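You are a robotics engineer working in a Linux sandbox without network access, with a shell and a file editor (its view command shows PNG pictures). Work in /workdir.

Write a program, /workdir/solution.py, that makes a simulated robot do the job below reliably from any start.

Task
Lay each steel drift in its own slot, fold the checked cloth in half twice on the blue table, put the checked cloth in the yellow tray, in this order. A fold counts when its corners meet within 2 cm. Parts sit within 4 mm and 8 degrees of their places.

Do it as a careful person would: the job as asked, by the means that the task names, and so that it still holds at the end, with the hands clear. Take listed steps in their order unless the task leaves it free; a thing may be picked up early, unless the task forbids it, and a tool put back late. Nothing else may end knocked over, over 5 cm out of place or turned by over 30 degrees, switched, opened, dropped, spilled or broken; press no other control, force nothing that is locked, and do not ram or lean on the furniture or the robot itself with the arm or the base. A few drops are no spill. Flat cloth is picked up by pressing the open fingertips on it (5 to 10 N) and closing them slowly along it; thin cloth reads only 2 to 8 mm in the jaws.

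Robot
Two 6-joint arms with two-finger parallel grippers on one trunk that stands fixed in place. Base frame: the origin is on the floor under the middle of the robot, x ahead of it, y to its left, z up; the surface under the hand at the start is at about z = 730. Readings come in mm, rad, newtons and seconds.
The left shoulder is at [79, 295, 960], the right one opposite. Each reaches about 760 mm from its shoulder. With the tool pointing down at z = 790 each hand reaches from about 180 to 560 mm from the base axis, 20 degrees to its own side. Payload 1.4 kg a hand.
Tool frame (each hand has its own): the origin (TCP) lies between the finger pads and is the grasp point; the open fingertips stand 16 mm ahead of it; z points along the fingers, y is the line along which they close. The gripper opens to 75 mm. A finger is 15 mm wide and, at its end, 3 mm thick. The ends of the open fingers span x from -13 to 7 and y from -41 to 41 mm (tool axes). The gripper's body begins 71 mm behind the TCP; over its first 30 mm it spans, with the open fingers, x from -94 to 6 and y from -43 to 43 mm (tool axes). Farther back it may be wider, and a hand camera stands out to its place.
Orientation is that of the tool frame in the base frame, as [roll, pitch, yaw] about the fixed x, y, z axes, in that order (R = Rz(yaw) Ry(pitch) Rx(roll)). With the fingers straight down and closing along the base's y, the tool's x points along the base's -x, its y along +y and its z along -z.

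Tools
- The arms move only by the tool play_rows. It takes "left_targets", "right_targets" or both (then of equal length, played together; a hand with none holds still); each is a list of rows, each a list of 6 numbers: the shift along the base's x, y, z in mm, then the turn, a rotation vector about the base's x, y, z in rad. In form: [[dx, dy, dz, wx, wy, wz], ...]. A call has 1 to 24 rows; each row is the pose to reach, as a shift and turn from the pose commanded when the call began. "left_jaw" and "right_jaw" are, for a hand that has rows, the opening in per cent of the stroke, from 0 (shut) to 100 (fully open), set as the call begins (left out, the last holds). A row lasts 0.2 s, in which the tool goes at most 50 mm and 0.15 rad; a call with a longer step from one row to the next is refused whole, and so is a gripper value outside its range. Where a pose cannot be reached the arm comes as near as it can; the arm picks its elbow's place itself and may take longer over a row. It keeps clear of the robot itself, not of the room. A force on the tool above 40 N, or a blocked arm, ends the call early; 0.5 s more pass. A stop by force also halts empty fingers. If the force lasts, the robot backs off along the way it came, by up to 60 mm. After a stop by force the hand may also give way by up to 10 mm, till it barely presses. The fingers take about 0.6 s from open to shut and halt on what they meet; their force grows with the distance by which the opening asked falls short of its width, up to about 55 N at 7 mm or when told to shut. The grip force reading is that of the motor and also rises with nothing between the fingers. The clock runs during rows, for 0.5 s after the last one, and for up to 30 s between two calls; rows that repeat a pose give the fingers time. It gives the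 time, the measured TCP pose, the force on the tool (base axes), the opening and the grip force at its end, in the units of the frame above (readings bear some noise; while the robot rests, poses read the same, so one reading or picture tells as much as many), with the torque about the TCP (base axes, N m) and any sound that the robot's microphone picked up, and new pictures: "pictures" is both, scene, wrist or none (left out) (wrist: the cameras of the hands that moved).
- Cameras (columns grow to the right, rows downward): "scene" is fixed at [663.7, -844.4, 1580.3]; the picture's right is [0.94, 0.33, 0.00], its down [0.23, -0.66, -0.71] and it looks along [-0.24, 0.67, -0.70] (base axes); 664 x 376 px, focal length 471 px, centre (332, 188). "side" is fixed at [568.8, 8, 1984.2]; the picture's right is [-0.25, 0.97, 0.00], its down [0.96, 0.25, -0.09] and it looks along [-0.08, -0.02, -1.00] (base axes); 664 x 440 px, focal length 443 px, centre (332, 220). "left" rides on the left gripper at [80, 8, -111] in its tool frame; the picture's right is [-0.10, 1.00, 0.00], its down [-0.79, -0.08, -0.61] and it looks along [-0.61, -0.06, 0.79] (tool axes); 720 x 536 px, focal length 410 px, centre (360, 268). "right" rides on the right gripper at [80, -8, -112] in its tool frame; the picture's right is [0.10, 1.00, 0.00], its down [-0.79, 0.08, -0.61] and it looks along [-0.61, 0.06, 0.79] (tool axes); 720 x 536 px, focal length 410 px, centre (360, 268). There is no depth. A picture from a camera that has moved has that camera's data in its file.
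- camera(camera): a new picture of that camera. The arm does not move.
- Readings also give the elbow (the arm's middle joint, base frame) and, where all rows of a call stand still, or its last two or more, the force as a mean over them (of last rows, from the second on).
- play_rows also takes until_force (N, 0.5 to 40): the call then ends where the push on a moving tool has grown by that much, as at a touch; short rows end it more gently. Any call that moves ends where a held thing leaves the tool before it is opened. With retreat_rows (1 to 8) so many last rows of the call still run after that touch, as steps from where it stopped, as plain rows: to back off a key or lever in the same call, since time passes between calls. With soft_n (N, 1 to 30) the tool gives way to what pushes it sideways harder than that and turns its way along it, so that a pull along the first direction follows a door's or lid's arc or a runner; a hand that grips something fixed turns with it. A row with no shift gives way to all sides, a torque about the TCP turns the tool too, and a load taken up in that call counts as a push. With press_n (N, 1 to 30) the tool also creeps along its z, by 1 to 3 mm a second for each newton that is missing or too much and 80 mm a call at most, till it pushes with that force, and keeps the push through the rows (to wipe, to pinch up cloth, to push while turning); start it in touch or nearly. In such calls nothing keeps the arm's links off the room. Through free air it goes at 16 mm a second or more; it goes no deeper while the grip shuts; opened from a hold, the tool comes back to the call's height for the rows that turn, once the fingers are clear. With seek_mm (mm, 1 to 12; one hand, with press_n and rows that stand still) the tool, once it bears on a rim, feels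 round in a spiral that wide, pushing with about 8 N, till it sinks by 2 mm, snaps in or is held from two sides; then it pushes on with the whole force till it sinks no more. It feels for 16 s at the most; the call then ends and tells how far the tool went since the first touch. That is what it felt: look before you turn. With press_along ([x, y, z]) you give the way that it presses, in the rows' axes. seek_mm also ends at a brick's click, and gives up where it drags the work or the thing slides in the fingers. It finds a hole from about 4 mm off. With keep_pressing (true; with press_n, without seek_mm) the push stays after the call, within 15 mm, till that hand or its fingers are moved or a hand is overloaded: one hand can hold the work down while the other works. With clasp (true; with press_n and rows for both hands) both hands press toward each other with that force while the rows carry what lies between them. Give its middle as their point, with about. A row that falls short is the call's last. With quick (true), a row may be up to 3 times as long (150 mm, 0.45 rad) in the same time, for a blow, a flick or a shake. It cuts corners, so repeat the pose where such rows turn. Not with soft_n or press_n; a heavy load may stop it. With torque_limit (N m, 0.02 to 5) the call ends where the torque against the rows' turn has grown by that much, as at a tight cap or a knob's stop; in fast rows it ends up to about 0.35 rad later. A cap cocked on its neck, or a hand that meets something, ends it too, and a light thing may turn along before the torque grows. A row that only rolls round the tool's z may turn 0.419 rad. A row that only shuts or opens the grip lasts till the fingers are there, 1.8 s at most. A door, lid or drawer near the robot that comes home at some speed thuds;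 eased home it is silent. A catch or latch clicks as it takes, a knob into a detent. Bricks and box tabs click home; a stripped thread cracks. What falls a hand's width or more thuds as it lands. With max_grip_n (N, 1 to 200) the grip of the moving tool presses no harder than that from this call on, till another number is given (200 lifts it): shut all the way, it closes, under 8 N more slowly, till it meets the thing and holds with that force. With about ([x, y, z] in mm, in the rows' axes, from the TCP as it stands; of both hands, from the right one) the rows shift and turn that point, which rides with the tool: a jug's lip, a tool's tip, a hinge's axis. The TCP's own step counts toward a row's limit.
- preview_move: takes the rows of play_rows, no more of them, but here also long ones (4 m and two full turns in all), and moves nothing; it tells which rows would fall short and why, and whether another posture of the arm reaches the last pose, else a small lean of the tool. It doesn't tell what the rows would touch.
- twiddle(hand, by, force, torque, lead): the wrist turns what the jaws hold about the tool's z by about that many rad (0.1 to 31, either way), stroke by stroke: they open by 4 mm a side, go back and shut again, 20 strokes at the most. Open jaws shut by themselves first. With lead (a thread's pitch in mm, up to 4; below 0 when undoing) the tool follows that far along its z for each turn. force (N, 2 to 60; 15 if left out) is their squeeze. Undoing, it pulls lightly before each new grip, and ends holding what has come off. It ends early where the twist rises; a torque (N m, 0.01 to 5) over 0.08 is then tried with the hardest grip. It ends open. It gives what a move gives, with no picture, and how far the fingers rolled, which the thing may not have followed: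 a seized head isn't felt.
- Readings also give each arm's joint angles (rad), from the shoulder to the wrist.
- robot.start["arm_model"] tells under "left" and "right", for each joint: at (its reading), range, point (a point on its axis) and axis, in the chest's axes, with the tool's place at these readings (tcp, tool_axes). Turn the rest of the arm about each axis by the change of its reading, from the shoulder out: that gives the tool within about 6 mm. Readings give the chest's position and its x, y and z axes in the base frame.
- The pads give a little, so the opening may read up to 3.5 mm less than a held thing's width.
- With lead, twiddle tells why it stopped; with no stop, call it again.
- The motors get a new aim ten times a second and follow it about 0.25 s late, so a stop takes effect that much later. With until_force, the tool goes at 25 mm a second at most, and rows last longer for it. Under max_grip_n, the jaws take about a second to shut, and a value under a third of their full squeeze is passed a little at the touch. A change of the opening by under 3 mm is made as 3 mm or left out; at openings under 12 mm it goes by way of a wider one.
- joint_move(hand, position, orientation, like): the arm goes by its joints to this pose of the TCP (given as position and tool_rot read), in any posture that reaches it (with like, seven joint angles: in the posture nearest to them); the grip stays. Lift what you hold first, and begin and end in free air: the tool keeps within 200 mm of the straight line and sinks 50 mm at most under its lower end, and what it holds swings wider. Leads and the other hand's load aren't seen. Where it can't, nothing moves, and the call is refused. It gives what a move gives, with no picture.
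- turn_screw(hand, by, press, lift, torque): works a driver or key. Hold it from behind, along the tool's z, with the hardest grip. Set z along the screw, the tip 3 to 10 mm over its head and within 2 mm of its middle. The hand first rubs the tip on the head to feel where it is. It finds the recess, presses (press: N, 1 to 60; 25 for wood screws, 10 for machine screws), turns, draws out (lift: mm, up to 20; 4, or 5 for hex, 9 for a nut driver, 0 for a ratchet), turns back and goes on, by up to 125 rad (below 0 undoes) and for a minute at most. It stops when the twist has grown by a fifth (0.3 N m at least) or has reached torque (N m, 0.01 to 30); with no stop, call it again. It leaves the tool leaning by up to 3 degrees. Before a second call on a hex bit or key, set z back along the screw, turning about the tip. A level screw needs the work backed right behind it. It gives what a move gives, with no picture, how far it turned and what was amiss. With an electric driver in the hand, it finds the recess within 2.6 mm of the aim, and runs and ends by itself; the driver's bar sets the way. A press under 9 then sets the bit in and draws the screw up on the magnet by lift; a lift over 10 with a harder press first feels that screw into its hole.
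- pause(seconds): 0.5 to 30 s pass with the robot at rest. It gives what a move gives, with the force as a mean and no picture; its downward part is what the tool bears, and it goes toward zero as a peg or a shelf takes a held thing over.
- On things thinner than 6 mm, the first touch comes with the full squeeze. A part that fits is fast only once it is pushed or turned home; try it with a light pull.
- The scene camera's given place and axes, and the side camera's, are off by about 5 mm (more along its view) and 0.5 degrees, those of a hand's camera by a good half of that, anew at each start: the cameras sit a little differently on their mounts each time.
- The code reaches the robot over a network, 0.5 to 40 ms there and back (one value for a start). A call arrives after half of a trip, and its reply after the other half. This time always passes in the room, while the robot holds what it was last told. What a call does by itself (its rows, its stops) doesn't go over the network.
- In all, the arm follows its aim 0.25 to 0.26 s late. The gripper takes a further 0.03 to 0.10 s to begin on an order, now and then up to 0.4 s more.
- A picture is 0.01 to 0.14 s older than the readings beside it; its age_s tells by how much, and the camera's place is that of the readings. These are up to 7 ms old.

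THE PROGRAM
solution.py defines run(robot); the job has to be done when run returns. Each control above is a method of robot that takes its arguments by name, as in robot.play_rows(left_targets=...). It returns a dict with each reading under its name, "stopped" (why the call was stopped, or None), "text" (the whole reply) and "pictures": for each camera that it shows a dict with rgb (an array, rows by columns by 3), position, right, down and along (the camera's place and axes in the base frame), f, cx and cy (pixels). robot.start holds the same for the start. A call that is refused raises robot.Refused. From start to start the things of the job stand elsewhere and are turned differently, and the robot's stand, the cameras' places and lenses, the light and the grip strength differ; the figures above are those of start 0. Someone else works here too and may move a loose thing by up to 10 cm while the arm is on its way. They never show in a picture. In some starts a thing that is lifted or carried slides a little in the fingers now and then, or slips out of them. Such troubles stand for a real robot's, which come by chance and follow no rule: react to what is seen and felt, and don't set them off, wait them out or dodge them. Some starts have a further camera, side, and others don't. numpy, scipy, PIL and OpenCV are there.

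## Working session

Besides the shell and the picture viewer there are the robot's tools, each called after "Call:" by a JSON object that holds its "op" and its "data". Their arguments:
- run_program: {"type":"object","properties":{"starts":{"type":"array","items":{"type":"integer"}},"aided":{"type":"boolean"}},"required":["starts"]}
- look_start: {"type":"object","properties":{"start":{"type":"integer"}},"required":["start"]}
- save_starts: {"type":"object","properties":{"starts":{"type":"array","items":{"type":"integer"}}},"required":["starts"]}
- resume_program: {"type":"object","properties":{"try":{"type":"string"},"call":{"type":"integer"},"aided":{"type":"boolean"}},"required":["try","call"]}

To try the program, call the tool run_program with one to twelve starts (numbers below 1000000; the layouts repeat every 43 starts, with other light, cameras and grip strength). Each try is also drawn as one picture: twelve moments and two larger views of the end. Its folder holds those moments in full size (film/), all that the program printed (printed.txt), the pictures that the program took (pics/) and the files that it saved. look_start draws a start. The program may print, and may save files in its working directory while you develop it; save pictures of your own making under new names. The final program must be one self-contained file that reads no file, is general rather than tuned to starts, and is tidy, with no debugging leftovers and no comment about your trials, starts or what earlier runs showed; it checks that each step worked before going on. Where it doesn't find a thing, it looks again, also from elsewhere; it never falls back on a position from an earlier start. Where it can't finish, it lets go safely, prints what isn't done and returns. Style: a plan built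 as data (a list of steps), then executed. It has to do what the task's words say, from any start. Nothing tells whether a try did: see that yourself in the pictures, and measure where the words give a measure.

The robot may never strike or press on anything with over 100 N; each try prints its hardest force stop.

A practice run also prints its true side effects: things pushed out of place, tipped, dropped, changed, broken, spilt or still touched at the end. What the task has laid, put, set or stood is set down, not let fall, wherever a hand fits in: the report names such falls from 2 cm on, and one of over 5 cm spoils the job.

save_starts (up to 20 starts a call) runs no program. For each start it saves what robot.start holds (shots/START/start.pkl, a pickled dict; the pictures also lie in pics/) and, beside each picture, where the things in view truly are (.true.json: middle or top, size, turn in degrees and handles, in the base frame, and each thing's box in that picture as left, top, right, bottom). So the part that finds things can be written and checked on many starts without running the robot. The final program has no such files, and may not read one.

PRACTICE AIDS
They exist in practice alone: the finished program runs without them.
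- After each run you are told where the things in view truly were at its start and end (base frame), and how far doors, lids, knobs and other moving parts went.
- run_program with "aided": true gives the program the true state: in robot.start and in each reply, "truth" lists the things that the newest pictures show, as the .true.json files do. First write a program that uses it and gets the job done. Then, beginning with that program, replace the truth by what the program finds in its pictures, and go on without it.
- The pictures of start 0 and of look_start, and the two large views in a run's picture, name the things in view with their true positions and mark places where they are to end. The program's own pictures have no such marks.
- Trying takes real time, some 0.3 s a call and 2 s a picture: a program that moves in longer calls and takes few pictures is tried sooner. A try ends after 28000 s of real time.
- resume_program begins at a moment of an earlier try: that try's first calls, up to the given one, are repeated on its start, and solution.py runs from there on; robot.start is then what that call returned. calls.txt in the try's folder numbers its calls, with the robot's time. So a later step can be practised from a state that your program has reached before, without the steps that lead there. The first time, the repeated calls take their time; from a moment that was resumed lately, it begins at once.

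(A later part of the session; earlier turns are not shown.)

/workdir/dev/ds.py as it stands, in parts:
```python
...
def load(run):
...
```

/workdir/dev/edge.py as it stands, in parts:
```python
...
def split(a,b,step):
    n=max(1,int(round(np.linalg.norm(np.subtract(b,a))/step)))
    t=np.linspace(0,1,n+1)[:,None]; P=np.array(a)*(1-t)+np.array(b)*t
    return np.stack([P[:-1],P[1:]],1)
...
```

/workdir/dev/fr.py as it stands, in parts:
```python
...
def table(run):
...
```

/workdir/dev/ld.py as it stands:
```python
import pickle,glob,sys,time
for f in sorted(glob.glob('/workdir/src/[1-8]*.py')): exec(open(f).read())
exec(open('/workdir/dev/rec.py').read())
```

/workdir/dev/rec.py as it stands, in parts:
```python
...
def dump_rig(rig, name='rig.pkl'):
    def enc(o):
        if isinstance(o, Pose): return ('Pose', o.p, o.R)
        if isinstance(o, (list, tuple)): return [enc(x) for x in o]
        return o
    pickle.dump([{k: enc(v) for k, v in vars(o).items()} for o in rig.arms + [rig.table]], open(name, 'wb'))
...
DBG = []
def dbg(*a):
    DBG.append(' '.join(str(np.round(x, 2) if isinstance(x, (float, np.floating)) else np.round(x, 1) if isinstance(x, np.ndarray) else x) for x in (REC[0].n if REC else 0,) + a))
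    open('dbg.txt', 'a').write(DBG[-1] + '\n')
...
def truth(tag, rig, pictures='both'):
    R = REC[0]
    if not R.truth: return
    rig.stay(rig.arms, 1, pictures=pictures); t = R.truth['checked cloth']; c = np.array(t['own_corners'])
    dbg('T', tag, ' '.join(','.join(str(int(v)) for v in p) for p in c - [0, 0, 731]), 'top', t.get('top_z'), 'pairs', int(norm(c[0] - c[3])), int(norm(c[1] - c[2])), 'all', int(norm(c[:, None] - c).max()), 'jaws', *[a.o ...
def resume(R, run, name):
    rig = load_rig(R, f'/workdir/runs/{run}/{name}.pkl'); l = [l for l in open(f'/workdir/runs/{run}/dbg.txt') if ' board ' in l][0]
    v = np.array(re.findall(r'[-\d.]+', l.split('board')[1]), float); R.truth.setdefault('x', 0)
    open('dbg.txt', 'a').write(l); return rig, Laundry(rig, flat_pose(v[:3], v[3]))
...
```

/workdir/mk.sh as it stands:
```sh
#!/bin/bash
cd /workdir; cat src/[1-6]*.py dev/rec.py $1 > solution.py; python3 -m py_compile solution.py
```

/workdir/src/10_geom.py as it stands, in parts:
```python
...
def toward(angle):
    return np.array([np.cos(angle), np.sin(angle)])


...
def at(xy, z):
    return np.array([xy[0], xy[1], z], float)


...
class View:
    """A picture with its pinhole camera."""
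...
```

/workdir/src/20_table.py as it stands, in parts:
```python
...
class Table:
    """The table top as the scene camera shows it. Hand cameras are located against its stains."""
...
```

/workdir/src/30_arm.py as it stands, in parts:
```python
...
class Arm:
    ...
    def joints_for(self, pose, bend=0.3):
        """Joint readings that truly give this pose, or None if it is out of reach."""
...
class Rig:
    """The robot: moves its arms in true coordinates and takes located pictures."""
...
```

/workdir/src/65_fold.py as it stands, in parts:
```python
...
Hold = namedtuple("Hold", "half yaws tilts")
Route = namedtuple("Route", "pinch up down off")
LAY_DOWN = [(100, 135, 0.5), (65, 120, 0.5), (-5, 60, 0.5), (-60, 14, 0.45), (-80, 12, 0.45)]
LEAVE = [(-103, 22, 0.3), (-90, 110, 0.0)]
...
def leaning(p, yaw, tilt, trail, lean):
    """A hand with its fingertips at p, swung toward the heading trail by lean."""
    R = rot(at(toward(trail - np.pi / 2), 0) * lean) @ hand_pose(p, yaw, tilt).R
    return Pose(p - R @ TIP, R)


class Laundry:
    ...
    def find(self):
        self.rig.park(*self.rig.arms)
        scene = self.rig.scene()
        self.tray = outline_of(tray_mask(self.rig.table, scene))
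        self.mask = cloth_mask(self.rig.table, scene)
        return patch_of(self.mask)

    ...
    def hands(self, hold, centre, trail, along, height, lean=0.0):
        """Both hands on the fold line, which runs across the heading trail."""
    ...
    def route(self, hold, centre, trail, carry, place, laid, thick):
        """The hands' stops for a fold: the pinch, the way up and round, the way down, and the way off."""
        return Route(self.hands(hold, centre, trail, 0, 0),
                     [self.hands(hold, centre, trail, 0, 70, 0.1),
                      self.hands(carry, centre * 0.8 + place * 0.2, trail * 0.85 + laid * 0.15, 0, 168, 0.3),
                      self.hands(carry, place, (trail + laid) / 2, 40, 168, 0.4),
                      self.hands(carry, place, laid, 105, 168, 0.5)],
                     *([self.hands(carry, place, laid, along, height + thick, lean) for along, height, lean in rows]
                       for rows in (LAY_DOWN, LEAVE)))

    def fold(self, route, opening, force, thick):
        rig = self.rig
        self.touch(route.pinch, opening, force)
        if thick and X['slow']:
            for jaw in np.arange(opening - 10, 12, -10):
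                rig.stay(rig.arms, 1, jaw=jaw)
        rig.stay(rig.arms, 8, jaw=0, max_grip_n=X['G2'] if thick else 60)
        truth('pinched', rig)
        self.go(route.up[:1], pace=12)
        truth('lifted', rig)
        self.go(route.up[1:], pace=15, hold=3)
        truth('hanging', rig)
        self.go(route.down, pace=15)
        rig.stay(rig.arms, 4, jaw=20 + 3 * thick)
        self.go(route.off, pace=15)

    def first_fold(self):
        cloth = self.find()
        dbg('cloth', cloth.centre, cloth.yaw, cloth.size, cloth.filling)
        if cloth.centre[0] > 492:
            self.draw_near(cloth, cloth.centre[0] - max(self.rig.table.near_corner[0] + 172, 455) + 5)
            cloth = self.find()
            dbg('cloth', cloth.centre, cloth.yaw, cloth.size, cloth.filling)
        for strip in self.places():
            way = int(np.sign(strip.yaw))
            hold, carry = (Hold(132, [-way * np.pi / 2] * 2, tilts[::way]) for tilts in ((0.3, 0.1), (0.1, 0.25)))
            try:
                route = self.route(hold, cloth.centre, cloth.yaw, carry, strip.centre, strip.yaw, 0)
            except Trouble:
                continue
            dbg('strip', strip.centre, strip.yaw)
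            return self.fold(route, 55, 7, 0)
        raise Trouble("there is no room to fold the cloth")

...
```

View /workdir/dev/m2.png

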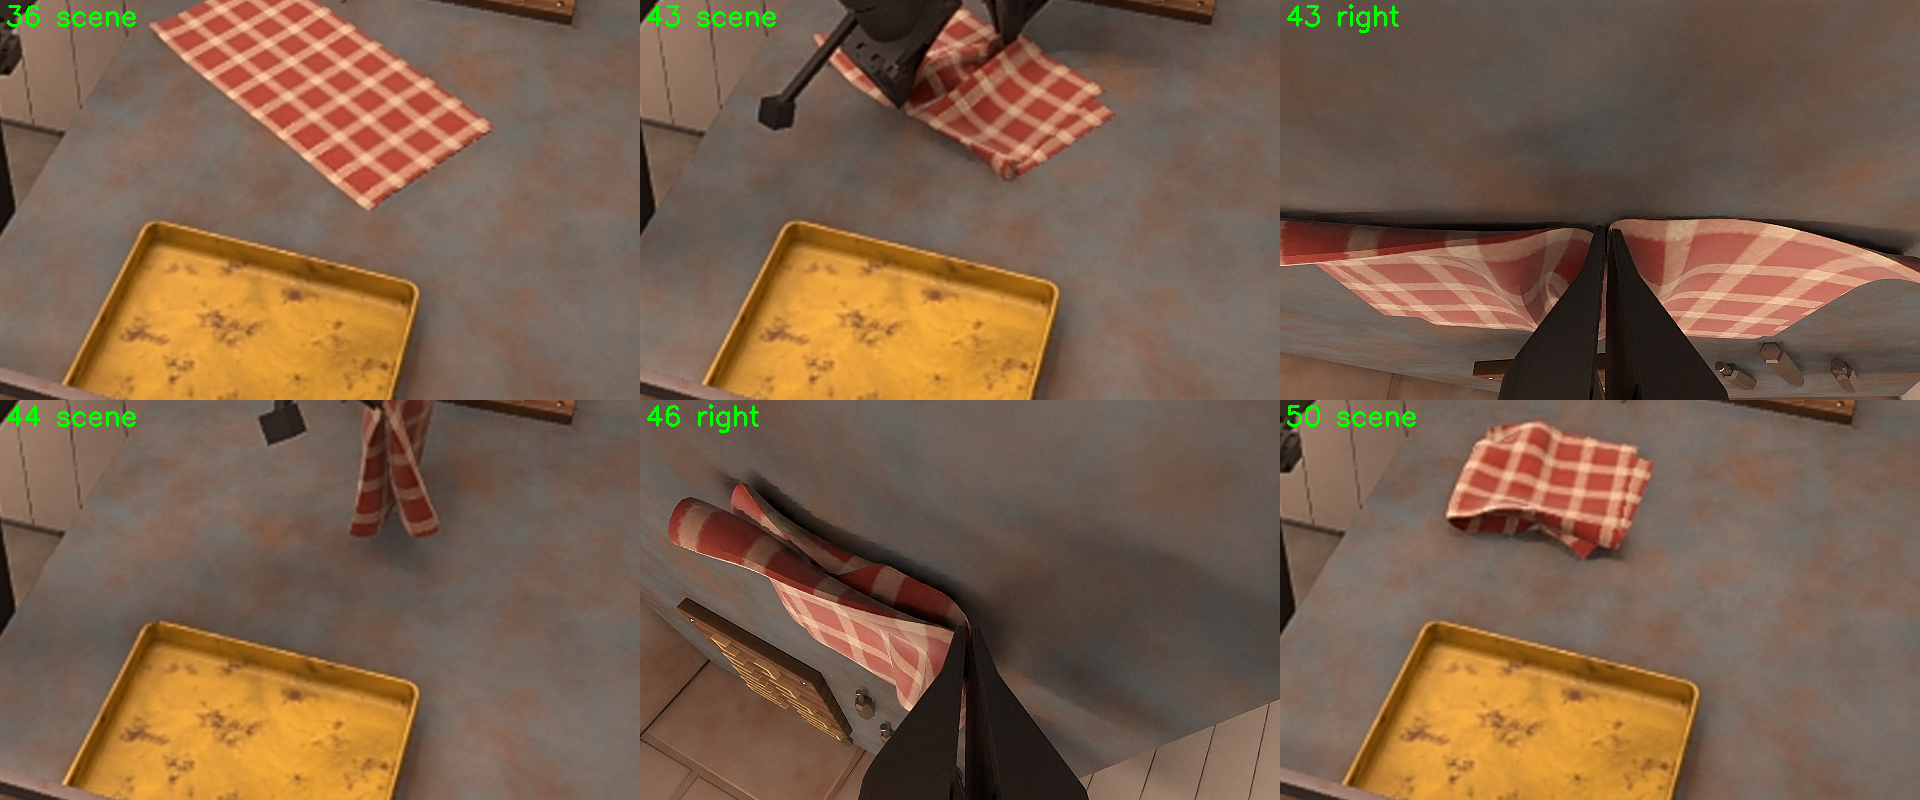

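View /workdir/dev/m1.png

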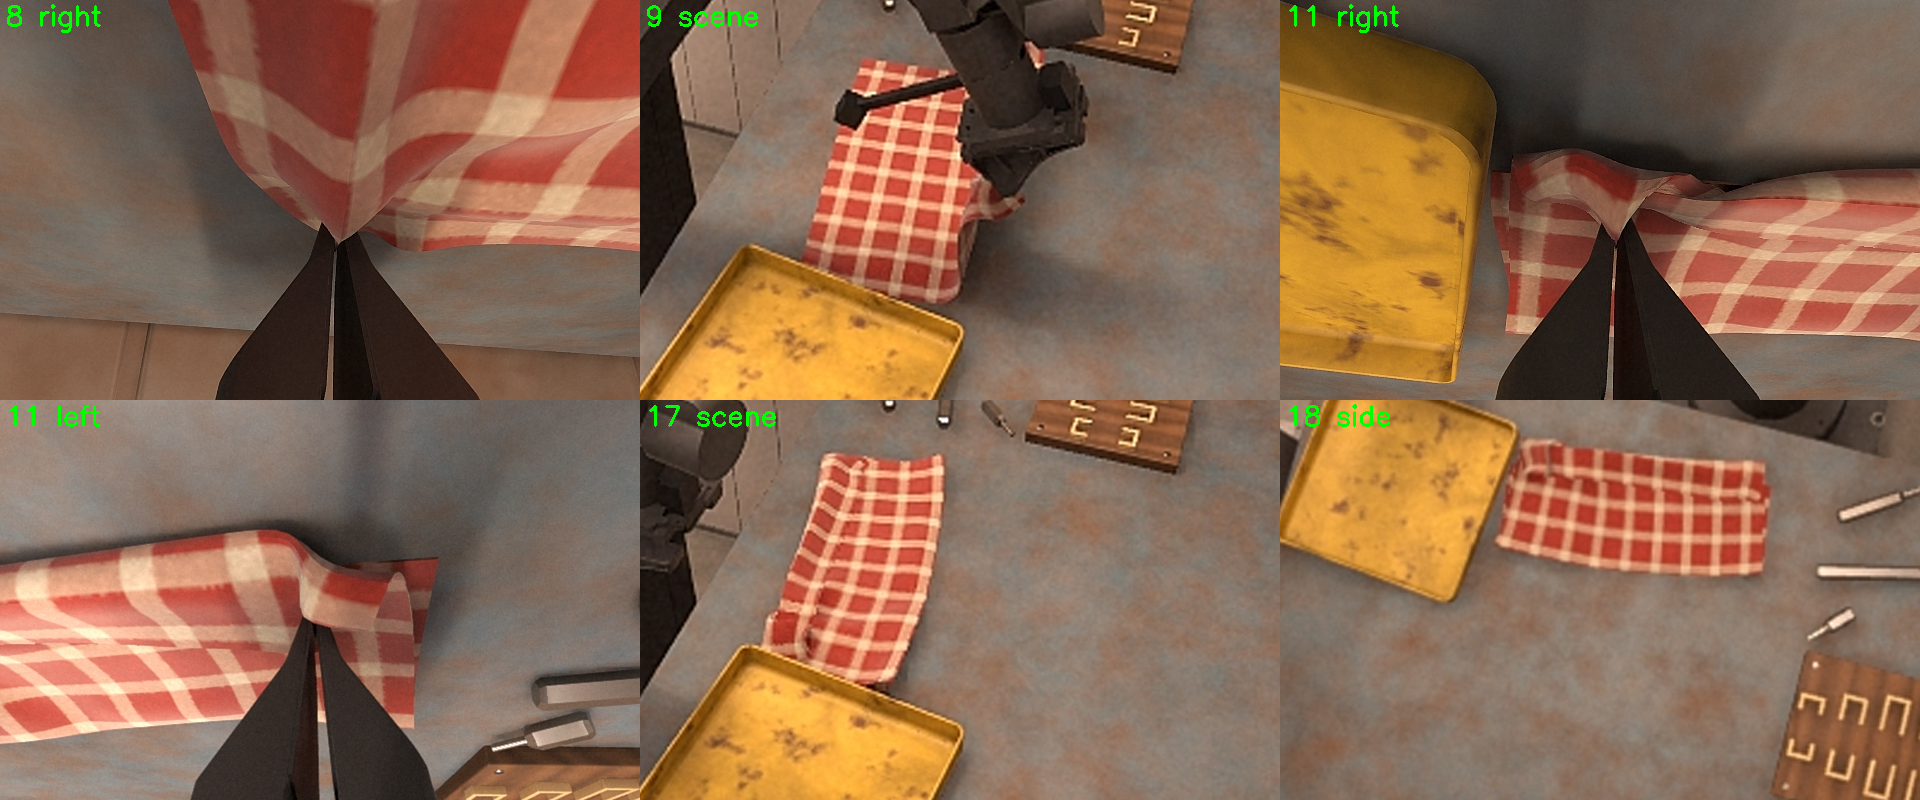

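```bash
cd /workdir; cat dev/e9.py | head -c 2600; for r in runs/013_start42 runs/013_start85 runs/013_start128 runs/014_start3 runs/014_start46; do echo "== $r"; cut -c1-150 $r/printed.txt | tail -6; done
```

```text
def leaned(p, yaw, tilt, line, lean):
    R = rot(at(line, 0) * lean) @ hand_pose(p, yaw, tilt).R
    return Pose(p - R @ TIP, R)
def go(R):
    k = ticket('c'); W, HALF, LEAN, W2, F2 = [(60, 140, .6, 75, 8), (60, 110, .6, 60, 8), (75, 85, .6, 75, 11), (50, 125, .3, 50, 8)][k]; print('variant', k, W, HALF, LEAN, W2, F2)
    rig = Rig(R); calibrate(rig); dump_rig(rig); print('calibrated', R.n)
    def truth(tag):
        R.camera(camera='side'); c = np.array(R.truth['checked cloth']['own_corners']); print(R.n, tag, c.astype(int).tolist(), R.truth['checked cloth'].get('top_z'))
    def rep(tag):
        print(R.n, tag, *[f"{a.pose(TIP)} w {a.opening}" for a in rig.arms])
    C = four_corners(outline_of(cloth_mask(rig.table, rig.scene())))
    ex = unit(C[1] - C[0] + C[2] - C[3]); ey = np.array([-ex[1], ex[0]]); M = C.mean(0)
    yaw = {a: heading(-a.side * ey) for a in rig.arms}
    G = {a: tips_at(at(M + a.side * HALF * ey, 731), yaw[a], .35) for a in rig.arms}
    print(list(pinch(rig, G, W).values())); rep('pinched'); rig.stay(rig.arms, 1, pictures='wrist')
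    def row(s, h, lean): return {a: leaned(at(M + s * ex + a.side * HALF * ey, 731 + h), yaw[a], .35, ey, -lean) for a in rig.arms}
    def play(rows, **o): rig.move({a: [r[a] for r in rows] for a in rig.arms}, **o)
    play([row(0, 80, 0), row(0, 175, 0.1), row(90, 175, LEAN)], pace=15, pictures='both', hold=3); rep('up')
    play([row(60, 130, LEAN), row(-20, 70, LEAN), row(-90, 20, LEAN)], pace=15, pictures='both'); rep('down')
    rig.stay(rig.arms, 4, jaw=25)
    play([row(-120, 50, LEAN), row(-100, 120, 0)]); rig.park(*rig.arms); sc = rig.scene(); truth('fold1')
    C = four_corners(outline_of(cloth_mask(rig.table, sc))); M = C.mean(0); print(C.astype(int).tolist())
    ey = unit(C[3] - C[0] + C[2] - C[1]); ex = np.array([ey[1], -ey[0]]); a = rig.right
    print(list(pinch(rig, {a: tips_at(at(M, 733), heading(ex), .2)}, W2, F2).values())); rep('pinched'); rig.stay([a], 1, pictures='wrist')
    def row(s, h, lean): return leaned(at(M + s * ey, 731 + h), heading(ex), .2, ex, lean)
    rig.move({a: [row(0, 80, 0), row(0, 185, 0), row(90, 185, .4)]}, pace=15, pictures='both', hold=3); rep('up')
    rig.move({a: [row(60, 130, LEAN), row(-20, 70, LEAN), row(-90, 22, LEAN)]}, pace=15, pictures='both'); rep('down')
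    rig.stay([a], 4, jaw=30)
    rig.move({a: [row(-120, 55, LEAN), row(-100, 120, 0)]}); rig.park(a); sc = rig.scene(); truth('fold2')
== runs/013_start42
[False, True]
33 pinched [583.31 110.65 732.37] w 1.8 [ 610.02 -156.77  732.34] w 1.3
35 up [496.43 106.19 839.28] w 1.4 [ 512.75 -174.12  840.28] w 1.0
36 down [327.86  82.1  745.73] w 1.4 [ 326.08 -199.24  746.09] w 1.0
37 held [222. 155.   0.] [117.   1.   9.] 754.0
42 end [222. 155.   0.] [111.  27.   4.] 753.0
== runs/013_start85
[False, False]
33 pinched [591.44 123.33 734.27] w 0.0 [ 627.59 -166.    733.93] w 0.0
35 up [485.81 112.17 839.4 ] w 0.0 [ 522.47 -174.91  840.45] w 0.0
36 down [291.27  86.61 745.91] w 0.0 [ 325.51 -194.23  744.39] w 0.0
37 held [309.  46.   0.] [309.  41.   0.] 737.0
42 end [309.  46.   0.] [309.  41.   0.] 737.0
== runs/013_start128
[True, True]
31 pinched [577.69  91.17 731.19] w 2.5 [ 614.93 -160.26  731.81] w 2.2
33 up [488.45  79.53 843.07] w 2.5 [ 518.7  -171.55  840.58] w 2.2
34 down [315.27  57.57 751.73] w 2.5 [ 341.78 -191.31  746.86] w 2.2
35 held [11. 34. 16.] [ 68. -26.   7.] 775.0
40 end [34.  6.  3.] [68.  1.  3.] 751.0
== runs/014_start3
[[353, -189], [516, -191], [481, 129], [325, 110]]
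[True]
42 pinched [249.7  339.83 914.53] w 24.5 [415.72 -35.96 731.62] w 5.6
45 up [249.49 339.85 914.23] w 24.5 [409.82  52.2  913.1 ] w 5.3
46 down [249.4  339.85 914.23] w 24.5 [ 427.35 -125.96  752.12] w 3.4
51 fold2 [[465, 23, 732], [462, 20, 731], [491, -3, 731], [469, 18, 735]] 766.0
== runs/014_start46
[[344, -203], [502, -191], [467, 138], [312, 110]]
[True]
42 pinched [250.6  340.41 914.47] w 24.5 [404.53 -35.44 732.72] w 3.2
45 up [250.4  340.41 914.37] w 24.5 [398.13  50.86 914.66] w 3.0
46 down [250.2  340.41 914.37] w 24.5 [ 415.45 -126.83  752.52] w 3.0
51 fold2 [[427, 30, 731], [446, 19, 731], [471, 4, 731], [449, 19, 734]] 766.0
```

```bash
cd /workdir; cat dev/t35.py; cat dev/lay.py; python3 dev/lay.py | head -46 | cut -c1-150; grep -h done runs/025_*/dbg.txt
```

```text
# dry run of the cloth planning on saved starts
exec(open('dev/ld.py').read())
import json
dbg=lambda *a: None; truth=lambda *a,**k: None
for s in map(int,sys.argv[1:]):
    st=pickle.load(open(f'shots/{s}/start.pkl','rb'))
    class R: start=st
    rig=Rig(R); scene=View(st['pictures']['scene']); rig.table=Table(scene)
    T=json.load(open(f'shots/{s}/pics/000_scene.true.json')); T=T if isinstance(T,list) else [v for v in T.values() if isinstance(v,list)][0]
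    tab=[x for x in T if x['name']=='blue table'][0]['top']; cl=[x for x in T if x['name']=='checked cloth'][0]; c=np.array(cl['own_corners'])[:,:2]
    bad=[]
    def move(goals,**k):
        for a,ps in goals.items():
            for p in ps:
                if a.joints_for(p,.3) is None: bad.append((a.name,p.p.astype(int).tolist()))
    rig.move=move; rig.travel=lambda a,*p,**k:move({a:p}); rig.settle=rig.press=rig.stay=lambda *a,**k:None
    C=Laundry(rig,flat_pose([tab[0]+35,tab[1]+255,746],0)); C.tray=outline_of(tray_mask(rig.table,scene))
    state=[Patch(c.mean(0),heading(c[2]-c[1]),np.array([315.,315]),1)]
    C.find=lambda:state[0]
    dn=C.draw_near; ro=C.route; info=[]
    def draw(cloth,d): dn(cloth,d); state[0]=cloth._replace(centre=cloth.centre-[d,0]); info.append(f'drag {d:.0f}')
    def fold(hold,centre,trail,carry,place,laid,*a): r=ro(hold,centre,trail,carry,place,laid,*a); info.append(f'{place} {np.degrees(laid):.0f}'); state[0]=Patch(place,laid,np.array([157.,315]),1); return r
    C.draw_near=draw; C.route=fold; t0=time.time()
    try: C.first_fold(); C.second_fold()
    except Trouble as e: info.append(str(e))
    print(s,tab[:2],c.mean(0).astype(int),info,bad,round(time.time()-t0))
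import json,numpy as np
for s in range(43):
    T={}
    for c in('scene','side'):
        for t in json.load(open(f'shots/{s}/pics/000_{c}.true.json'))['things']: T[t['name']]=t
    C=np.array(T['checked cloth']['own_corners']); d=C[2]-C[1]; tr=T['yellow tray']
    print(s,'tab',[int(v) for v in T['blue table']['top'][:2]],'cl',[int(v) for v in C.mean(0)[:2]],round(np.degrees(np.arctan2(d[1],d[0]))),'tr',[int(v) for v in tr.get('centre',tr.get('top'))[:2]],end=' | ' if s%3<2 else '\n')
0 tab [545, -15] cl [494, -94] 8 tr [422, -390] | 1 tab [545, 35] cl [487, -34] 7 tr [429, -353] | 2 tab [595, -15] cl [518, -72] 8 tr [495, -387]
3 tab [545, 35] cl [437, -30] 9 tr [479, -329] | 4 tab [595, 35] cl [516, -30] 11 tr [560, -338] | 5 tab [545, -15] cl [521, -91] 6 tr [504, -377]
6 tab [545, -15] cl [487, -84] 7 tr [534, -403] | 7 tab [545, 35] cl [450, -38] 3 tr [461, -355] | 8 tab [595, 35] cl [564, -28] 2 tr [587, -342]
9 tab [545, 35] cl [487, -34] 7 tr [568, -346] | 10 tab [595, -15] cl [537, -84] 7 tr [522, -403] | 11 tab [595, 35] cl [548, -40] 8 tr [542, -329]
12 tab [595, -15] cl [603, -86] 4 tr [562, -370] | 13 tab [595, 35] cl [537, -34] 7 tr [587, -355] | 14 tab [495, 35] cl [443, -48] 8 tr [374, -344]
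15 tab [595, -65] cl [576, -138] 5 tr [439, -448] | 16 tab [595, 35] cl [506, -25] 10 tr [613, -318] | 17 tab [495, 35] cl [480, -16] 5 tr [390, -348]
18 tab [495, -15] cl [437, -84] 7 tr [510, -387] | 19 tab [495, 35] cl [476, -14] 14 tr [377, -344] | 20 tab [545, 85] cl [487, 15] 7 tr [602, -293]
21 tab [495, 35] cl [437, -34] 7 tr [471, -320] | 22 tab [545, -15] cl [487, -84] 7 tr [464, -406] | 23 tab [545, -65] cl [466, -125] 0 tr [386, -449]
24 tab [545, -15] cl [468, -83] 9 tr [429, -382] | 25 tab [545, -15] cl [494, -92] 8 tr [483, -386] | 26 tab [545, -15] cl [487, -84] 7 tr [488, -407]
27 tab [495, 35] cl [437, -34] 7 tr [396, -344] | 28 tab [545, -15] cl [473, -68] 4 tr [530, -381] | 29 tab [545, -15] cl [470, -66] 6 tr [483, -405]
30 tab [545, -15] cl [487, -84] 7 tr [502, -407] | 31 tab [545, -15] cl [487, -84] 7 tr [557, -367] | 32 tab [595, -65] cl [487, -137] 7 tr [566, -421
33 tab [595, 85] cl [588, 33] -1 tr [474, -305] | 34 tab [495, 85] cl [428, 27] 7 tr [400, -293] | 35 tab [545, 85] cl [467, 6] 8 tr [529, -282]
36 tab [595, 35] cl [519, -25] 5 tr [511, -344] | 37 tab [495, 35] cl [404, -37] 8 tr [476, -342] | 38 tab [545, 85] cl [471, 20] 7 tr [444, -292]
39 tab [595, 35] cl [582, -30] 6 tr [592, -336] | 40 tab [595, -15] cl [537, -84] 7 tr [541, -387] | 41 tab [545, -15] cl [487, -84] 7 tr [427, -397]
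42 tab [545, 35] cl [467, -45] 7 tr [509, -340] | 
157 done
146 done
153 done
140 done
162 done
177 done
```

```bash
cd /workdir; cat dev/ld.py; cat > dev/t36.py <<'E'
exec(open('dev/ld.py').read())
st=pickle.load(open('shots/0/start.pkl','rb'))
class R: start=st
rig=Rig(R); rig.table=Table(View(st['pictures']['scene'])); rig.table.far_corner=np.array([900,600.])
def ok(c,u,s,h,lean,half=62,tilt=.47):
    return all(a.joints_for(leaning(at(c+s*toward(u)+a.side*half*toward(u+np.pi/2),731+h),u-a.side*np.pi/2,tilt,u,lean),.4) is not None for a in rig.arms)
for ud in (-40,-30,-20,0,20,30):
  u=np.radians(ud)
  for x in (420,440,460,480):
    row=[]
    for y in (-50,0,50):
        c=np.array([x,y]); L=np.arange(-.4,.81,.2)
        row.append(' '.join(''.join('#' if ok(c,u,s,h,l) else '.' for l in L) for s,h in ((145,0),(0,120),(-138,8))))
    print(ud,x,' | '.join(row))
E
python3 dev/t36.py
```

```text
import pickle,glob,sys,time
for f in sorted(glob.glob('/workdir/src/[1-8]*.py')): exec(open(f).read())
exec(open('/workdir/dev/rec.py').read())
-40 420 .....## ...#### ###.... | ....### ..##### ###.... | ....### ..##### ##.....
-40 440 .....## ...#### #####.. | .....## ...#### ####... | ....### ...##.. #......
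-40 460 ......# ...#### .#####. | .....## ...#### ####... | .....## ...#... #......
-40 480 ......# ....### .###### | ......# ...#### .##.... | .....## ....... #......
-30 420 ....### ..##### ###.... | ....### ..##### ###.... | ....### ..##### ###....
-30 440 .....## ..##### ####... | ....### ..##### ####... | ....### ..##### ####...
-30 460 .....## ...#### ######. | .....## ..##### ######. | ....### ..##### ######.
-30 480 ......# ...#### ####### | .....## ...#### ####### | .....## ...#### #######
-20 420 ....### ..##### ####... | ....### .###### ####... | ...#### .###### ####...
-20 440 ....### ..##### #####.. | ....### ..##### #####.. | ....### ..##### #####..
-20 460 .....## ..##### ######. | ....### ..##### ######. | ....### ..##### ######.
-20 480 .....## ...#### ####### | .....## ..##### ####### | ....### ..##### #######
0 420 ...#### ####### #####.. | ..##### ####### #####.. | ...#### ####### #####..
0 440 ...#### .###### ####### | ...#### .###### ####### | ...#### .###### #######
0 460 ....### .###### ####### | ...#### .###### ####### | ....### .###### #######
0 480 ....### .###### ####### | ....### .###### ####### | ....### .###### #######
20 420 ...#### .###### ####... | ....### .###### ####... | ....### ..##### ####...
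20 440 ....### ..##### #####.. | ....### ..##### #####.. | ....### ..##### #####..
20 460 ....### ..##### ######. | ....### ..##### ######. | .....## ..##### ######.
20 480 ....### ..##### ####### | .....## ..##### ####### | .....## ...#### #######
30 420 ....### ..##### ###.... | ....### ..##### ###.... | ....### ..##### ###....
30 440 ....### ..##### ####... | ....### ..##### ####... | .....## ..##### ####...
30 460 ....### ..##### ######. | .....## ..##### ######. | .....## ...#### ######.
30 480 .....## ...#### ####### | .....## ...#### ####### | ......# ...#### #######
```

```bash
cd /workdir; python3 - <<'E'
s=open('src/65_fold.py').read()
s=s.replace("LAY_DOWN = [(100, 135, 0.5), (65, 120, 0.5), (-5, 60, 0.5), (-60, 14, 0.45), (-80, 12, 0.45)]","LAY_DOWN = [(0, 120, 0.45), (-55, 50, 0.45), (-78, 12, 0.45)]")
s=s.replace("self.hands(carry, place, laid, 105, 168, 0.5)]","self.hands(carry, place, laid, 100, 165, 0.45)]")
s=s.replace("self.go(route.down, pace=15)","self.go(route.down, pace=145, quick=True)")
s=s.replace("hold, carry = (Hold(132, [-way * np.pi / 2] * 2, tilts[::way]) for tilts in ((0.3, 0.1), (0.1, 0.25)))","hold, carry = (Hold(half, [-way * np.pi / 2] * 2, tilts[::way]) for half, tilts in ((132, (0.3, 0.1)), (135, (0.1, 0.25))))")
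s=s.replace("        truth('pinched', rig)\n","").replace("        truth('lifted', rig)\n","")
open('src/65_fold.py','w').write(s)
s=open('dev/rec.py').read()
s+='''
def which(R, pattern):
    import glob
    for d in sorted(glob.glob(f'/workdir/runs/{pattern}')):
        log = pickle.load(open(d + '/log.pkl', 'rb'))
        if any(o.get('time_s') == R.start['time_s'] and o.get('left_position') == R.start['left_position'] for _, _, o in log): return d.split('/')[-1]
'''
open('dev/rec.py','w').write(s)
E
cat > dev/e19.py <<'E'
def go(R):
    run = which(R, '025_start*'); rig, C = resume(R, run, 'rig2')
    C.first_fold(); p = C.find(); dbg('cloth', p.centre, p.yaw, p.size, p.filling); truth('fold1', rig); dump_rig(rig, 'rig3.pkl'); print(*DBG[-3:], sep='\n')
E
./mk.sh dev/e19.py; for s in 0 1 12 14 20 37; do echo $s $(grep done runs/025_start$s/dbg.txt); done; python3 -c "
import pickle;l=pickle.load(open('/workdir/runs/025_start14/log.pkl','rb'));print(l[140][0],l[140][2]['time_s'],l[140][2]['left_position']);l=pickle.load(open('/workdir/runs/026_start14/log.pkl','rb'));print(l[0][2]['time_s'],l[0][2]['left_position'])"
```

```text
0 157 done
1 146 done
12 153 done
14 140 done
20 162 done
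37 177 done
play_rows 230.1 [252.3, 338.3, 933.2]
230.1 [252.3, 338.3, 933.3]
```

```bash
cd /workdir; sed -i "s/o.get('time_s') == R.start\['time_s'\] and o.get('left_position') == R.start\['left_position'\]/abs(o.get('time_s', -9) - R.start['time_s']) < .3 and norm(np.subtract(o.get('right_position', 0), R.start['right_position'])) < .6/" dev/rec.py; ./mk.sh dev/e19.py; python3 - <<'E'
import pickle
for s,n in ((0,157),(1,146),(12,153),(14,140),(20,162),(37,177)):
    l=pickle.load(open(f'/workdir/runs/025_start{s}/log.pkl','rb'));print(s,l[n][2]['time_s'],l[n][2]['right_position'])
E
```

```text
0 254.6 [245.2, -341.9, 931.6]
1 242.9 [243.2, -336.3, 928.1]
12 305.9 [259.5, -332.4, 924.3]
14 230.1 [249.8, -342.4, 928.6]
20 273.4 [248.9, -336.1, 931.3]
37 316.0 [249.2, -337.6, 933.4]
```

Call:
{"op": "resume_program", "data": {"try": "025_start14", "call": 140, "aided": true}}

```text
start 14: the program ran to its end; ended at 268 s after 19 calls; force stops 0; side effects: none; picture: runs/033_start14/film.png
truly, at the start (base frame, mm): long drift middle [292.0, 326.0, 738.0], turned -84.0 degrees; medium drift middle [240.0, 157.0, 738.0], turned -91.0 degrees; short drift middle [402.0, 254.0, 738.0], turned -83.0 degrees; stubby drift middle [400.0, 408.0, 738.0], turned 25.0 degrees; tiny drift middle [241.0, 299.0, 738.0], turned 101.0 degrees; checked cloth middle [441.0, -49.0, 731.0], its own corners [[266.0, 87.0, 731.0], [308.0, -225.0, 731.0], [619.0, -184.0, 731.0], [579.0, 128.0, 731.0]], 100% lying open; blue table top [495.0, 35.0, 730.0], turned -90.0 degrees; yellow tray top [374.0, -344.0, 734.0], turned -95.0 degrees; yellow tray middle [374.0, -344.0, 745.0], turned -95.0 degrees
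truly, at the end (base frame, mm): long drift middle [529.0, 385.0, 754.0], turned 0.0 degrees; medium drift middle [529.0, 337.0, 754.0], turned 0.0 degrees; short drift middle [529.0, 290.0, 754.0], turned -1.0 degrees; stubby drift middle [529.0, 242.0, 754.0], turned 0.0 degrees; tiny drift middle [529.0, 193.0, 754.0], turned 0.0 degrees; checked cloth middle [428.0, -29.0, 731.0], its own corners [[325.0, 114.0, 731.0], [601.0, -45.0, 731.0], [604.0, -47.0, 733.0], [329.0, 115.0, 733.0]], 53% lying open; blue table top [495.0, 35.0, 730.0], turned -90.0 degrees; yellow tray top [374.0, -344.0, 734.0], turned -95.0 degrees; yellow tray middle [374.0, -344.0, 745.0], turned -95.0 degrees
  REACH 14
  REACH 15
11 T hanging 338,135,24 617,-17,29 627,-8,37 356,157,25 top 915.0 pairs 28 15 all 322 jaws 2.7 2.4
18 cloth [424.8 -27.1] 1.03 [158.  317.6] 1.01
19 T fold1 325,114,0 601,-45,0 604,-47,2 329,115,2 top 743.0 pairs 4 4 all 322 jaws 19.8 20.4
```

Call:
{"op": "resume_program", "data": {"try": "025_start0", "call": 157, "aided": true}}

```text
start 0: the program ran to its end; ended at 317 s after 28 calls; force stops 0; side effects: none; picture: runs/034_start0/film.png
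truly, at the start (base frame, mm): long drift middle [384.0, 187.0, 738.0], turned 103.0 degrees; medium drift middle [362.0, 377.0, 738.0], turned -97.0 degrees; short drift middle [303.0, 168.0, 738.0], turned 123.0 degrees; stubby drift middle [432.0, 330.0, 738.0], turned -136.0 degrees; tiny drift middle [458.0, 145.0, 738.0], turned -45.0 degrees; checked cloth middle [493.0, -95.0, 731.0], its own corners [[316.0, 38.0, 731.0], [361.0, -270.0, 731.0], [673.0, -228.0, 731.0], [628.0, 84.0, 731.0]], 100% lying open; blue table top [545.0, -15.0, 730.0], turned -90.0 degrees; yellow tray top [422.0, -390.0, 734.0], turned -96.0 degrees; yellow tray middle [422.0, -390.0, 745.0], turned -96.0 degrees
truly, at the end (base frame, mm): long drift middle [579.0, 336.0, 754.0], turned -180.0 degrees; medium drift middle [579.0, 288.0, 754.0], turned -180.0 degrees; short drift middle [580.0, 240.0, 754.0], turned 180.0 degrees; stubby drift middle [579.0, 192.0, 754.0], turned 180.0 degrees; tiny drift middle [579.0, 145.0, 754.0], turned 0.0 degrees; checked cloth middle [446.0, -31.0, 734.0], its own corners [[347.0, 115.0, 731.0], [614.0, -57.0, 731.0], [617.0, -67.0, 733.0], [355.0, 114.0, 733.0]], 50% lying open; blue table top [545.0, -15.0, 730.0], turned -90.0 degrees; yellow tray top [422.0, -390.0, 734.0], turned -96.0 degrees; yellow tray middle [422.0, -390.0, 745.0], turned -96.0 degrees
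22 T hanging 366,154,26 626,-22,33 638,-16,44 375,160,26 top 913.0 pairs 10 17 all 321 jaws 2.8 2.2
27 cloth [450.8 -26.7] 1.04 [144.1 313. ] 1.02
28 T fold1 347,115,0 614,-57,0 617,-67,2 355,114,2 top 758.0 pairs 8 10 all 325 jaws 19.8 20.1
```

Call:
{"op": "resume_program", "data": {"try": "025_start1", "call": 146, "aided": true}}

```text
start 1: the program ran to its end; ended at 296 s after 30 calls; force stops 0; side effects: none; picture: runs/035_start1/film.png
truly, at the start (base frame, mm): long drift middle [380.0, 444.0, 738.0], turned -85.0 degrees; medium drift middle [303.0, 175.0, 738.0], turned 106.0 degrees; short drift middle [384.0, 268.0, 738.0], turned -103.0 degrees; stubby drift middle [452.0, 263.0, 738.0], turned 90.0 degrees; tiny drift middle [380.0, 159.0, 738.0], turned 161.0 degrees; checked cloth middle [485.0, -35.0, 731.0], its own corners [[312.0, 103.0, 731.0], [350.0, -210.0, 731.0], [662.0, -173.0, 731.0], [625.0, 141.0, 731.0]], 100% lying open; blue table top [545.0, 35.0, 730.0], turned -90.0 degrees; yellow tray top [429.0, -353.0, 734.0], turned -86.0 degrees; yellow tray middle [429.0, -353.0, 745.0], turned -86.0 degrees
truly, at the end (base frame, mm): long drift middle [579.0, 385.0, 754.0], turned -180.0 degrees; medium drift middle [579.0, 338.0, 754.0], turned 180.0 degrees; short drift middle [579.0, 290.0, 754.0], turned 0.0 degrees; stubby drift middle [579.0, 241.0, 754.0], turned 0.0 degrees; tiny drift middle [579.0, 193.0, 754.0], turned -179.0 degrees; checked cloth middle [434.0, -28.0, 734.0], its own corners [[336.0, 114.0, 731.0], [579.0, -85.0, 731.0], [611.0, -44.0, 731.0], [338.0, 118.0, 733.0]], 50% lying open; blue table top [545.0, 35.0, 730.0], turned -90.0 degrees; yellow tray top [429.0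, -353.0, 734.0], turned -86.0 degrees; yellow tray middle [429.0, -353.0, 745.0], turned -86.0 degrees
  REACH 22
  REACH 24
  REACH 25
  REACH 26
21 T hanging 362,167,26 606,-21,43 640,9,43 371,174,29 top 914.0 pairs 11 45 all 320 jaws 2.0 2.4
29 cloth [445.9 -25. ] 1.01 [147.5 313.8] 1.01
30 T fold1 336,114,0 579,-85,0 611,-44,0 338,118,2 top 753.0 pairs 4 52 all 317 jaws 20.1 20.4
```

Call:
{"op": "resume_program", "data": {"try": "025_start12", "call": 153, "aided": true}}

```text
start 12: the program ran to its end; ended at 363 s after 25 calls; force stops 0; side effects: none; picture: runs/036_start12/film.png
truly, at the start (base frame, mm): long drift middle [437.0, 168.0, 738.0], turned -92.0 degrees; medium drift middle [354.0, 342.0, 738.0], turned -85.0 degrees; short drift middle [444.0, 367.0, 738.0], turned -108.0 degrees; stubby drift middle [500.0, 348.0, 738.0], turned 96.0 degrees; tiny drift middle [512.0, 120.0, 738.0], turned -132.0 degrees; checked cloth middle [602.0, -88.0, 731.0], its own corners [[433.0, 55.0, 731.0], [459.0, -252.0, 731.0], [774.0, -231.0, 731.0], [747.0, 83.0, 731.0]], 100% lying open; blue table top [595.0, -15.0, 730.0], turned -90.0 degrees; yellow tray top [562.0, -370.0, 734.0], turned -92.0 degrees; yellow tray middle [562.0, -370.0, 745.0], turned -92.0 degrees
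truly, at the end (base frame, mm): long drift middle [629.0, 336.0, 754.0], turned 0.0 degrees; medium drift middle [629.0, 287.0, 754.0], turned -179.0 degrees; short drift middle [629.0, 240.0, 754.0], turned 180.0 degrees; stubby drift middle [629.0, 191.0, 754.0], turned 0.0 degrees; tiny drift middle [629.0, 144.0, 754.0], turned 0.0 degrees; checked cloth middle [475.0, -23.0, 731.0], its own corners [[372.0, 120.0, 731.0], [646.0, -42.0, 731.0], [649.0, -41.0, 733.0], [375.0, 121.0, 733.0]], 53% lying open; blue table top [595.0, -15.0, 730.0], turned -90.0 degrees; yellow tray top [562.0, -370.0, 734.0], turned -92.0 degrees; yellow tray middle [562.0, -370.0, 745.0], turned -92.0 degrees
truly, parts that move: door turns from 0 (shut) to 100 (open) degrees: 0 at the start, 0 to 0 on the way, 0 at the end
19 T hanging 381,142,23 661,-7,23 671,2,31 403,172,26 top 911.0 pairs 37 15 all 322 jaws 2.1 2.4
24 cloth [460.1 -27.6] 1.04 [160.7 317.6] 1.01
25 T fold1 372,120,0 646,-42,0 649,-41,2 375,121,2 top 736.0 pairs 3 3 all 320 jaws 20.1 20.4
```

Call:
{"op": "resume_program", "data": {"try": "025_start20", "call": 162, "aided": true}}

```text
start 20: the program ran to its end; ended at 320 s after 19 calls; force stops 0; side effects: none; picture: runs/037_start20/film.png
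truly, at the start (base frame, mm): long drift middle [435.0, 348.0, 738.0], turned -90.0 degrees; medium drift middle [336.0, 382.0, 738.0], turned -89.0 degrees; short drift middle [396.0, 190.0, 738.0], turned 171.0 degrees; stubby drift middle [479.0, 509.0, 738.0], turned 40.0 degrees; tiny drift middle [482.0, 251.0, 738.0], turned 84.0 degrees; checked cloth middle [485.0, 15.0, 731.0], its own corners [[312.0, 153.0, 731.0], [350.0, -160.0, 731.0], [662.0, -123.0, 731.0], [625.0, 191.0, 731.0]], 100% lying open; blue table top [545.0, 85.0, 730.0], turned -90.0 degrees; yellow tray top [602.0, -293.0, 734.0], turned -91.0 degrees
truly, at the end (base frame, mm): long drift middle [579.0, 435.0, 754.0], turned 0.0 degrees; medium drift middle [579.0, 388.0, 754.0], turned 1.0 degrees; short drift middle [579.0, 340.0, 754.0], turned -180.0 degrees; stubby drift middle [579.0, 292.0, 754.0], turned 0.0 degrees; tiny drift middle [579.0, 243.0, 754.0], turned 0.0 degrees; checked cloth middle [422.0, 39.0, 733.0], its own corners [[598.0, 52.0, 731.0], [313.0, -90.0, 731.0], [309.0, -97.0, 732.0], [594.0, 47.0, 733.0]], 51% lying open; blue table top [545.0, 85.0, 730.0], turned -90.0 degrees; yellow tray top [602.0, -293.0, 734.0], turned -91.0 degrees; yellow tray middle [602.0, -293.0, 745.0], turned -91.0 degrees
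13 T hanging 625,9,30 355,-146,35 344,-152,47 621,1,32 top 917.0 pairs 9 17 all 324 jaws 2.9 2.2
18 cloth [437.6  45.8] 0.38 [278.8 157.4] 0.99
19 T fold1 598,52,0 313,-90,0 309,-97,1 594,47,2 top 767.0 pairs 6 8 all 325 jaws 19.8 20.2
```

Call:
{"op": "resume_program", "data": {"try": "025_start37", "call": 177, "aided": true}}

```text
start 37: the program ran to its end; ended at 357 s after 19 calls; force stops 0; side effects: none; picture: runs/038_start37/film.png
truly, at the start (base frame, mm): long drift middle [307.0, 204.0, 738.0], turned -99.0 degrees; medium drift middle [254.0, 330.0, 738.0], turned -92.0 degrees; short drift middle [357.0, 181.0, 738.0], turned -93.0 degrees; stubby drift middle [358.0, 428.0, 738.0], turned 146.0 degrees; tiny drift middle [397.0, 316.0, 738.0], turned -91.0 degrees; checked cloth middle [402.0, -37.0, 731.0], its own corners [[225.0, 96.0, 731.0], [272.0, -216.0, 731.0], [583.0, -170.0, 731.0], [536.0, 142.0, 731.0]], 100% lying open; blue table top [495.0, 35.0, 730.0], turned -90.0 degrees; yellow tray top [476.0, -342.0, 734.0], turned -84.0 degrees
truly, at the end (base frame, mm): long drift middle [529.0, 386.0, 754.0], turned 0.0 degrees; medium drift middle [529.0, 338.0, 754.0], turned 0.0 degrees; short drift middle [529.0, 291.0, 754.0], turned 0.0 degrees; stubby drift middle [529.0, 241.0, 754.0], turned 179.0 degrees; tiny drift middle [529.0, 195.0, 754.0], turned 0.0 degrees; checked cloth middle [430.0, -23.0, 731.0], its own corners [[331.0, 122.0, 731.0], [604.0, -44.0, 731.0], [604.0, -47.0, 733.0], [335.0, 124.0, 733.0]], 53% lying open; blue table top [495.0, 35.0, 730.0], turned -90.0 degrees; yellow tray top [476.0, -342.0, 734.0], turned -84.0 degrees; yellow tray middle [476.0, -342.0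, 745.0], turned -84.0 degrees
13 T hanging 338,143,26 615,-12,30 624,-2,37 356,169,27 top 916.0 pairs 31 15 all 320 jaws 2.8 2.5
18 cloth [427.1 -29.8] 1.01 [159.5 316.2] 1.01
19 T fold1 331,122,0 604,-44,0 604,-47,2 335,124,2 top 739.0 pairs 4 3 all 321 jaws 19.6 19.6
```

```bash
cd /workdir; cat > dev/mm.py <<'E'
import pickle,sys,cv2,numpy as np,glob
# usage: mm.py ncols run:idx:cam ...   (idx may be negative; zoomed on the cloth)
ims=[]
for a in sys.argv[2:]:
    r,i,c=a.split(':'); d=glob.glob(f'runs/{r}*')[0]; log=pickle.load(open(d+'/log.pkl','rb')); i=int(i); o=log[i][2]; p=o['pictures'][c]; r_=p['rgb'][:,:,::-1]
    if c in('scene','side'):
        T=[t for t in o.get('truth') or [] if t['name']=='checked cloth']
        X=np.array(T[0].get('centre',T[0].get('middle')) if T else [450,-60,730.],float); q=X-p['position']; u=p['f']*(q@p['right'])/(q@p['along'])+p['cx']; v=p['f']*(q@p['down'])/(q@p['along'])+p['cy']
        k=2.9; im=cv2.warpAffine(r_,np.array([[k,0,240-k*u],[0,k,160-k*v]]),(480,320),flags=cv2.INTER_CUBIC)
    else: im=cv2.resize(r_[:480],(480,320),interpolation=cv2.INTER_AREA)
    cv2.putText(im,f'{d[5:]} {i} {c}',(5,18),0,0.6,(0,255,0),2); ims.append(im)
n=int(sys.argv[1])
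while len(ims)%n: ims.append(ims[0]*0)
cv2.imwrite('dev/m1.png',np.vstack([np.hstack(ims[i:i+n]) for i in range(0,len(ims),n)]))
E
python3 dev/mm.py 3 034:22:scene 035:21:scene 037:13:scene 034:-1:scene 035:-1:scene 037:-1:scene 035:21:left 035:21:right 033:11:scene; python3 - <<'E'
import pickle
l=pickle.load(open('/workdir/runs/035_start1/log.pkl','rb'))
for i in (22,24,25): print(i,len(l[i][1]['left_targets']),l[i][1].get('quick'),[x for x in l[i][2]['text'].split('\n') if 'reach' in x][0][:300])
E
```

```text
22 3 True left hand out of reach, approached as far as the arm can: row 3 (row 3: the arm would meet the robot's body; short by 5.0 mm and 0.017 rad)
24 10 None left hand out of reach, approached as far as the arm can: row 1 (row 1: the arm would meet the robot's body; short by 4.0 mm and 0.0 rad)
25 9 None left hand out of reach, approached as far as the arm can: row 1 (row 1: the arm would meet the robot's body; short by 19.0 mm and 0.017 rad)
```

View /workdir/dev/m1.png

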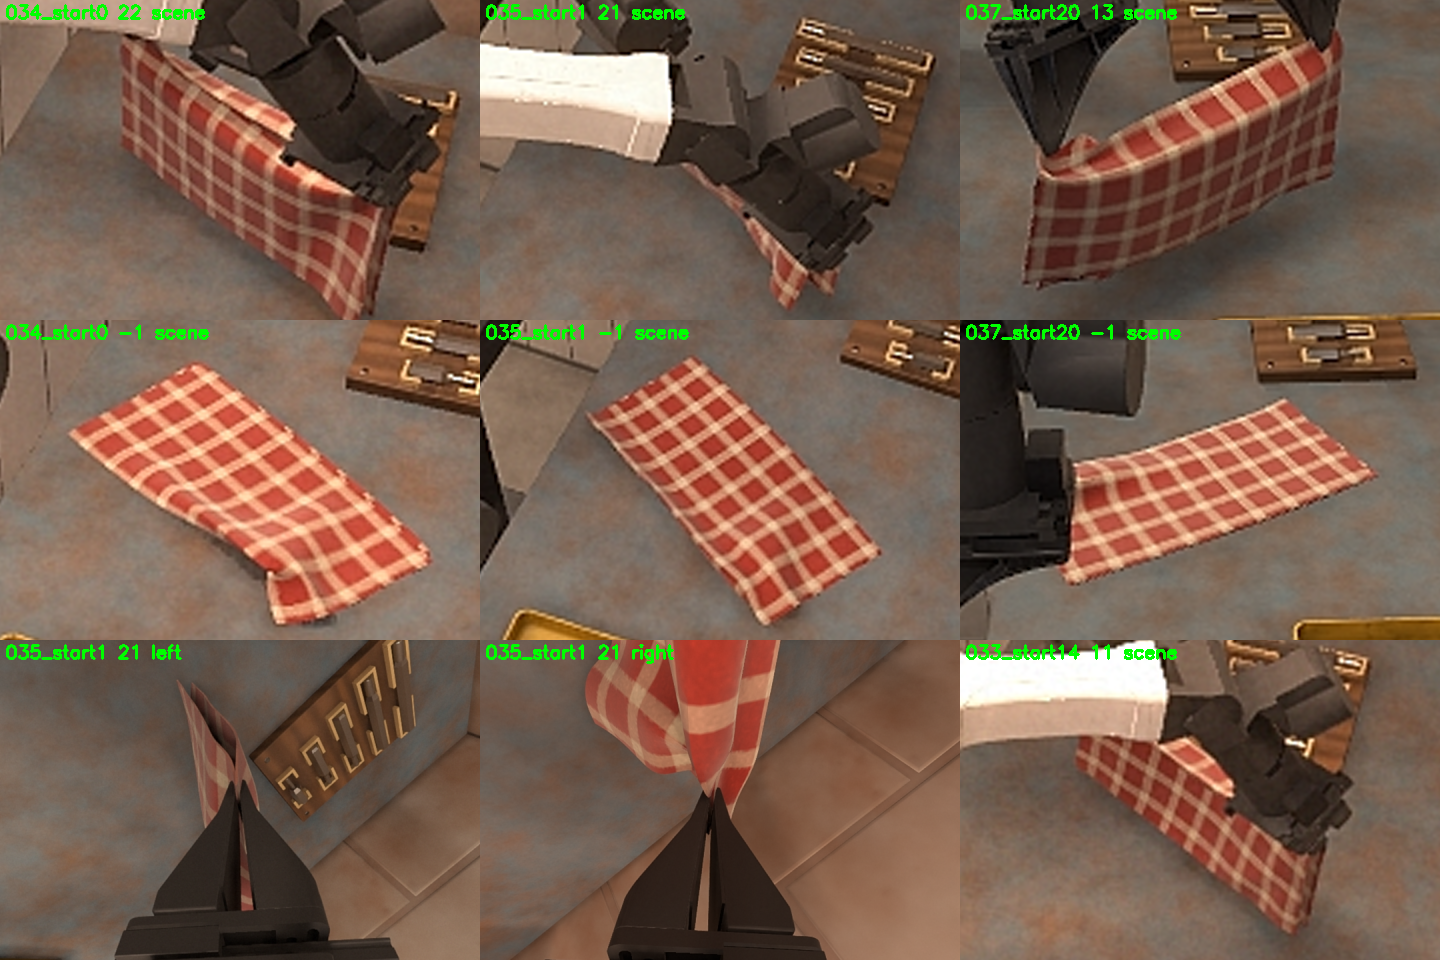

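```bash
cd /workdir; python3 - <<'E'
import pickle
for r in ('014_start3','014_start46'):
    log=pickle.load(open(f'runs/{r}/log.pkl','rb'))
    print(r,[(i,list(o.get('pictures',{}))) for i,(n,k,o) in enumerate(log) if o.get('pictures') and (i>36)])
E
python3 dev/mm.py 4 014_start3:45:scene 014_start3:45:right 014_start3:46:scene 014_start3:50:scene 014_start46:45:scene 014_start46:45:right 014_start46:46:scene 014_start46:50:scene
```

```text
014_start3 [(37, ['scene']), (38, ['side']), (43, ['right']), (44, ['scene', 'right']), (45, ['scene', 'right']), (46, ['scene', 'right']), (50, ['scene']), (51, ['side'])]
014_start46 [(43, ['right']), (44, ['scene', 'right']), (45, ['scene', 'right']), (46, ['scene', 'right']), (50, ['scene']), (51, ['side'])]
```

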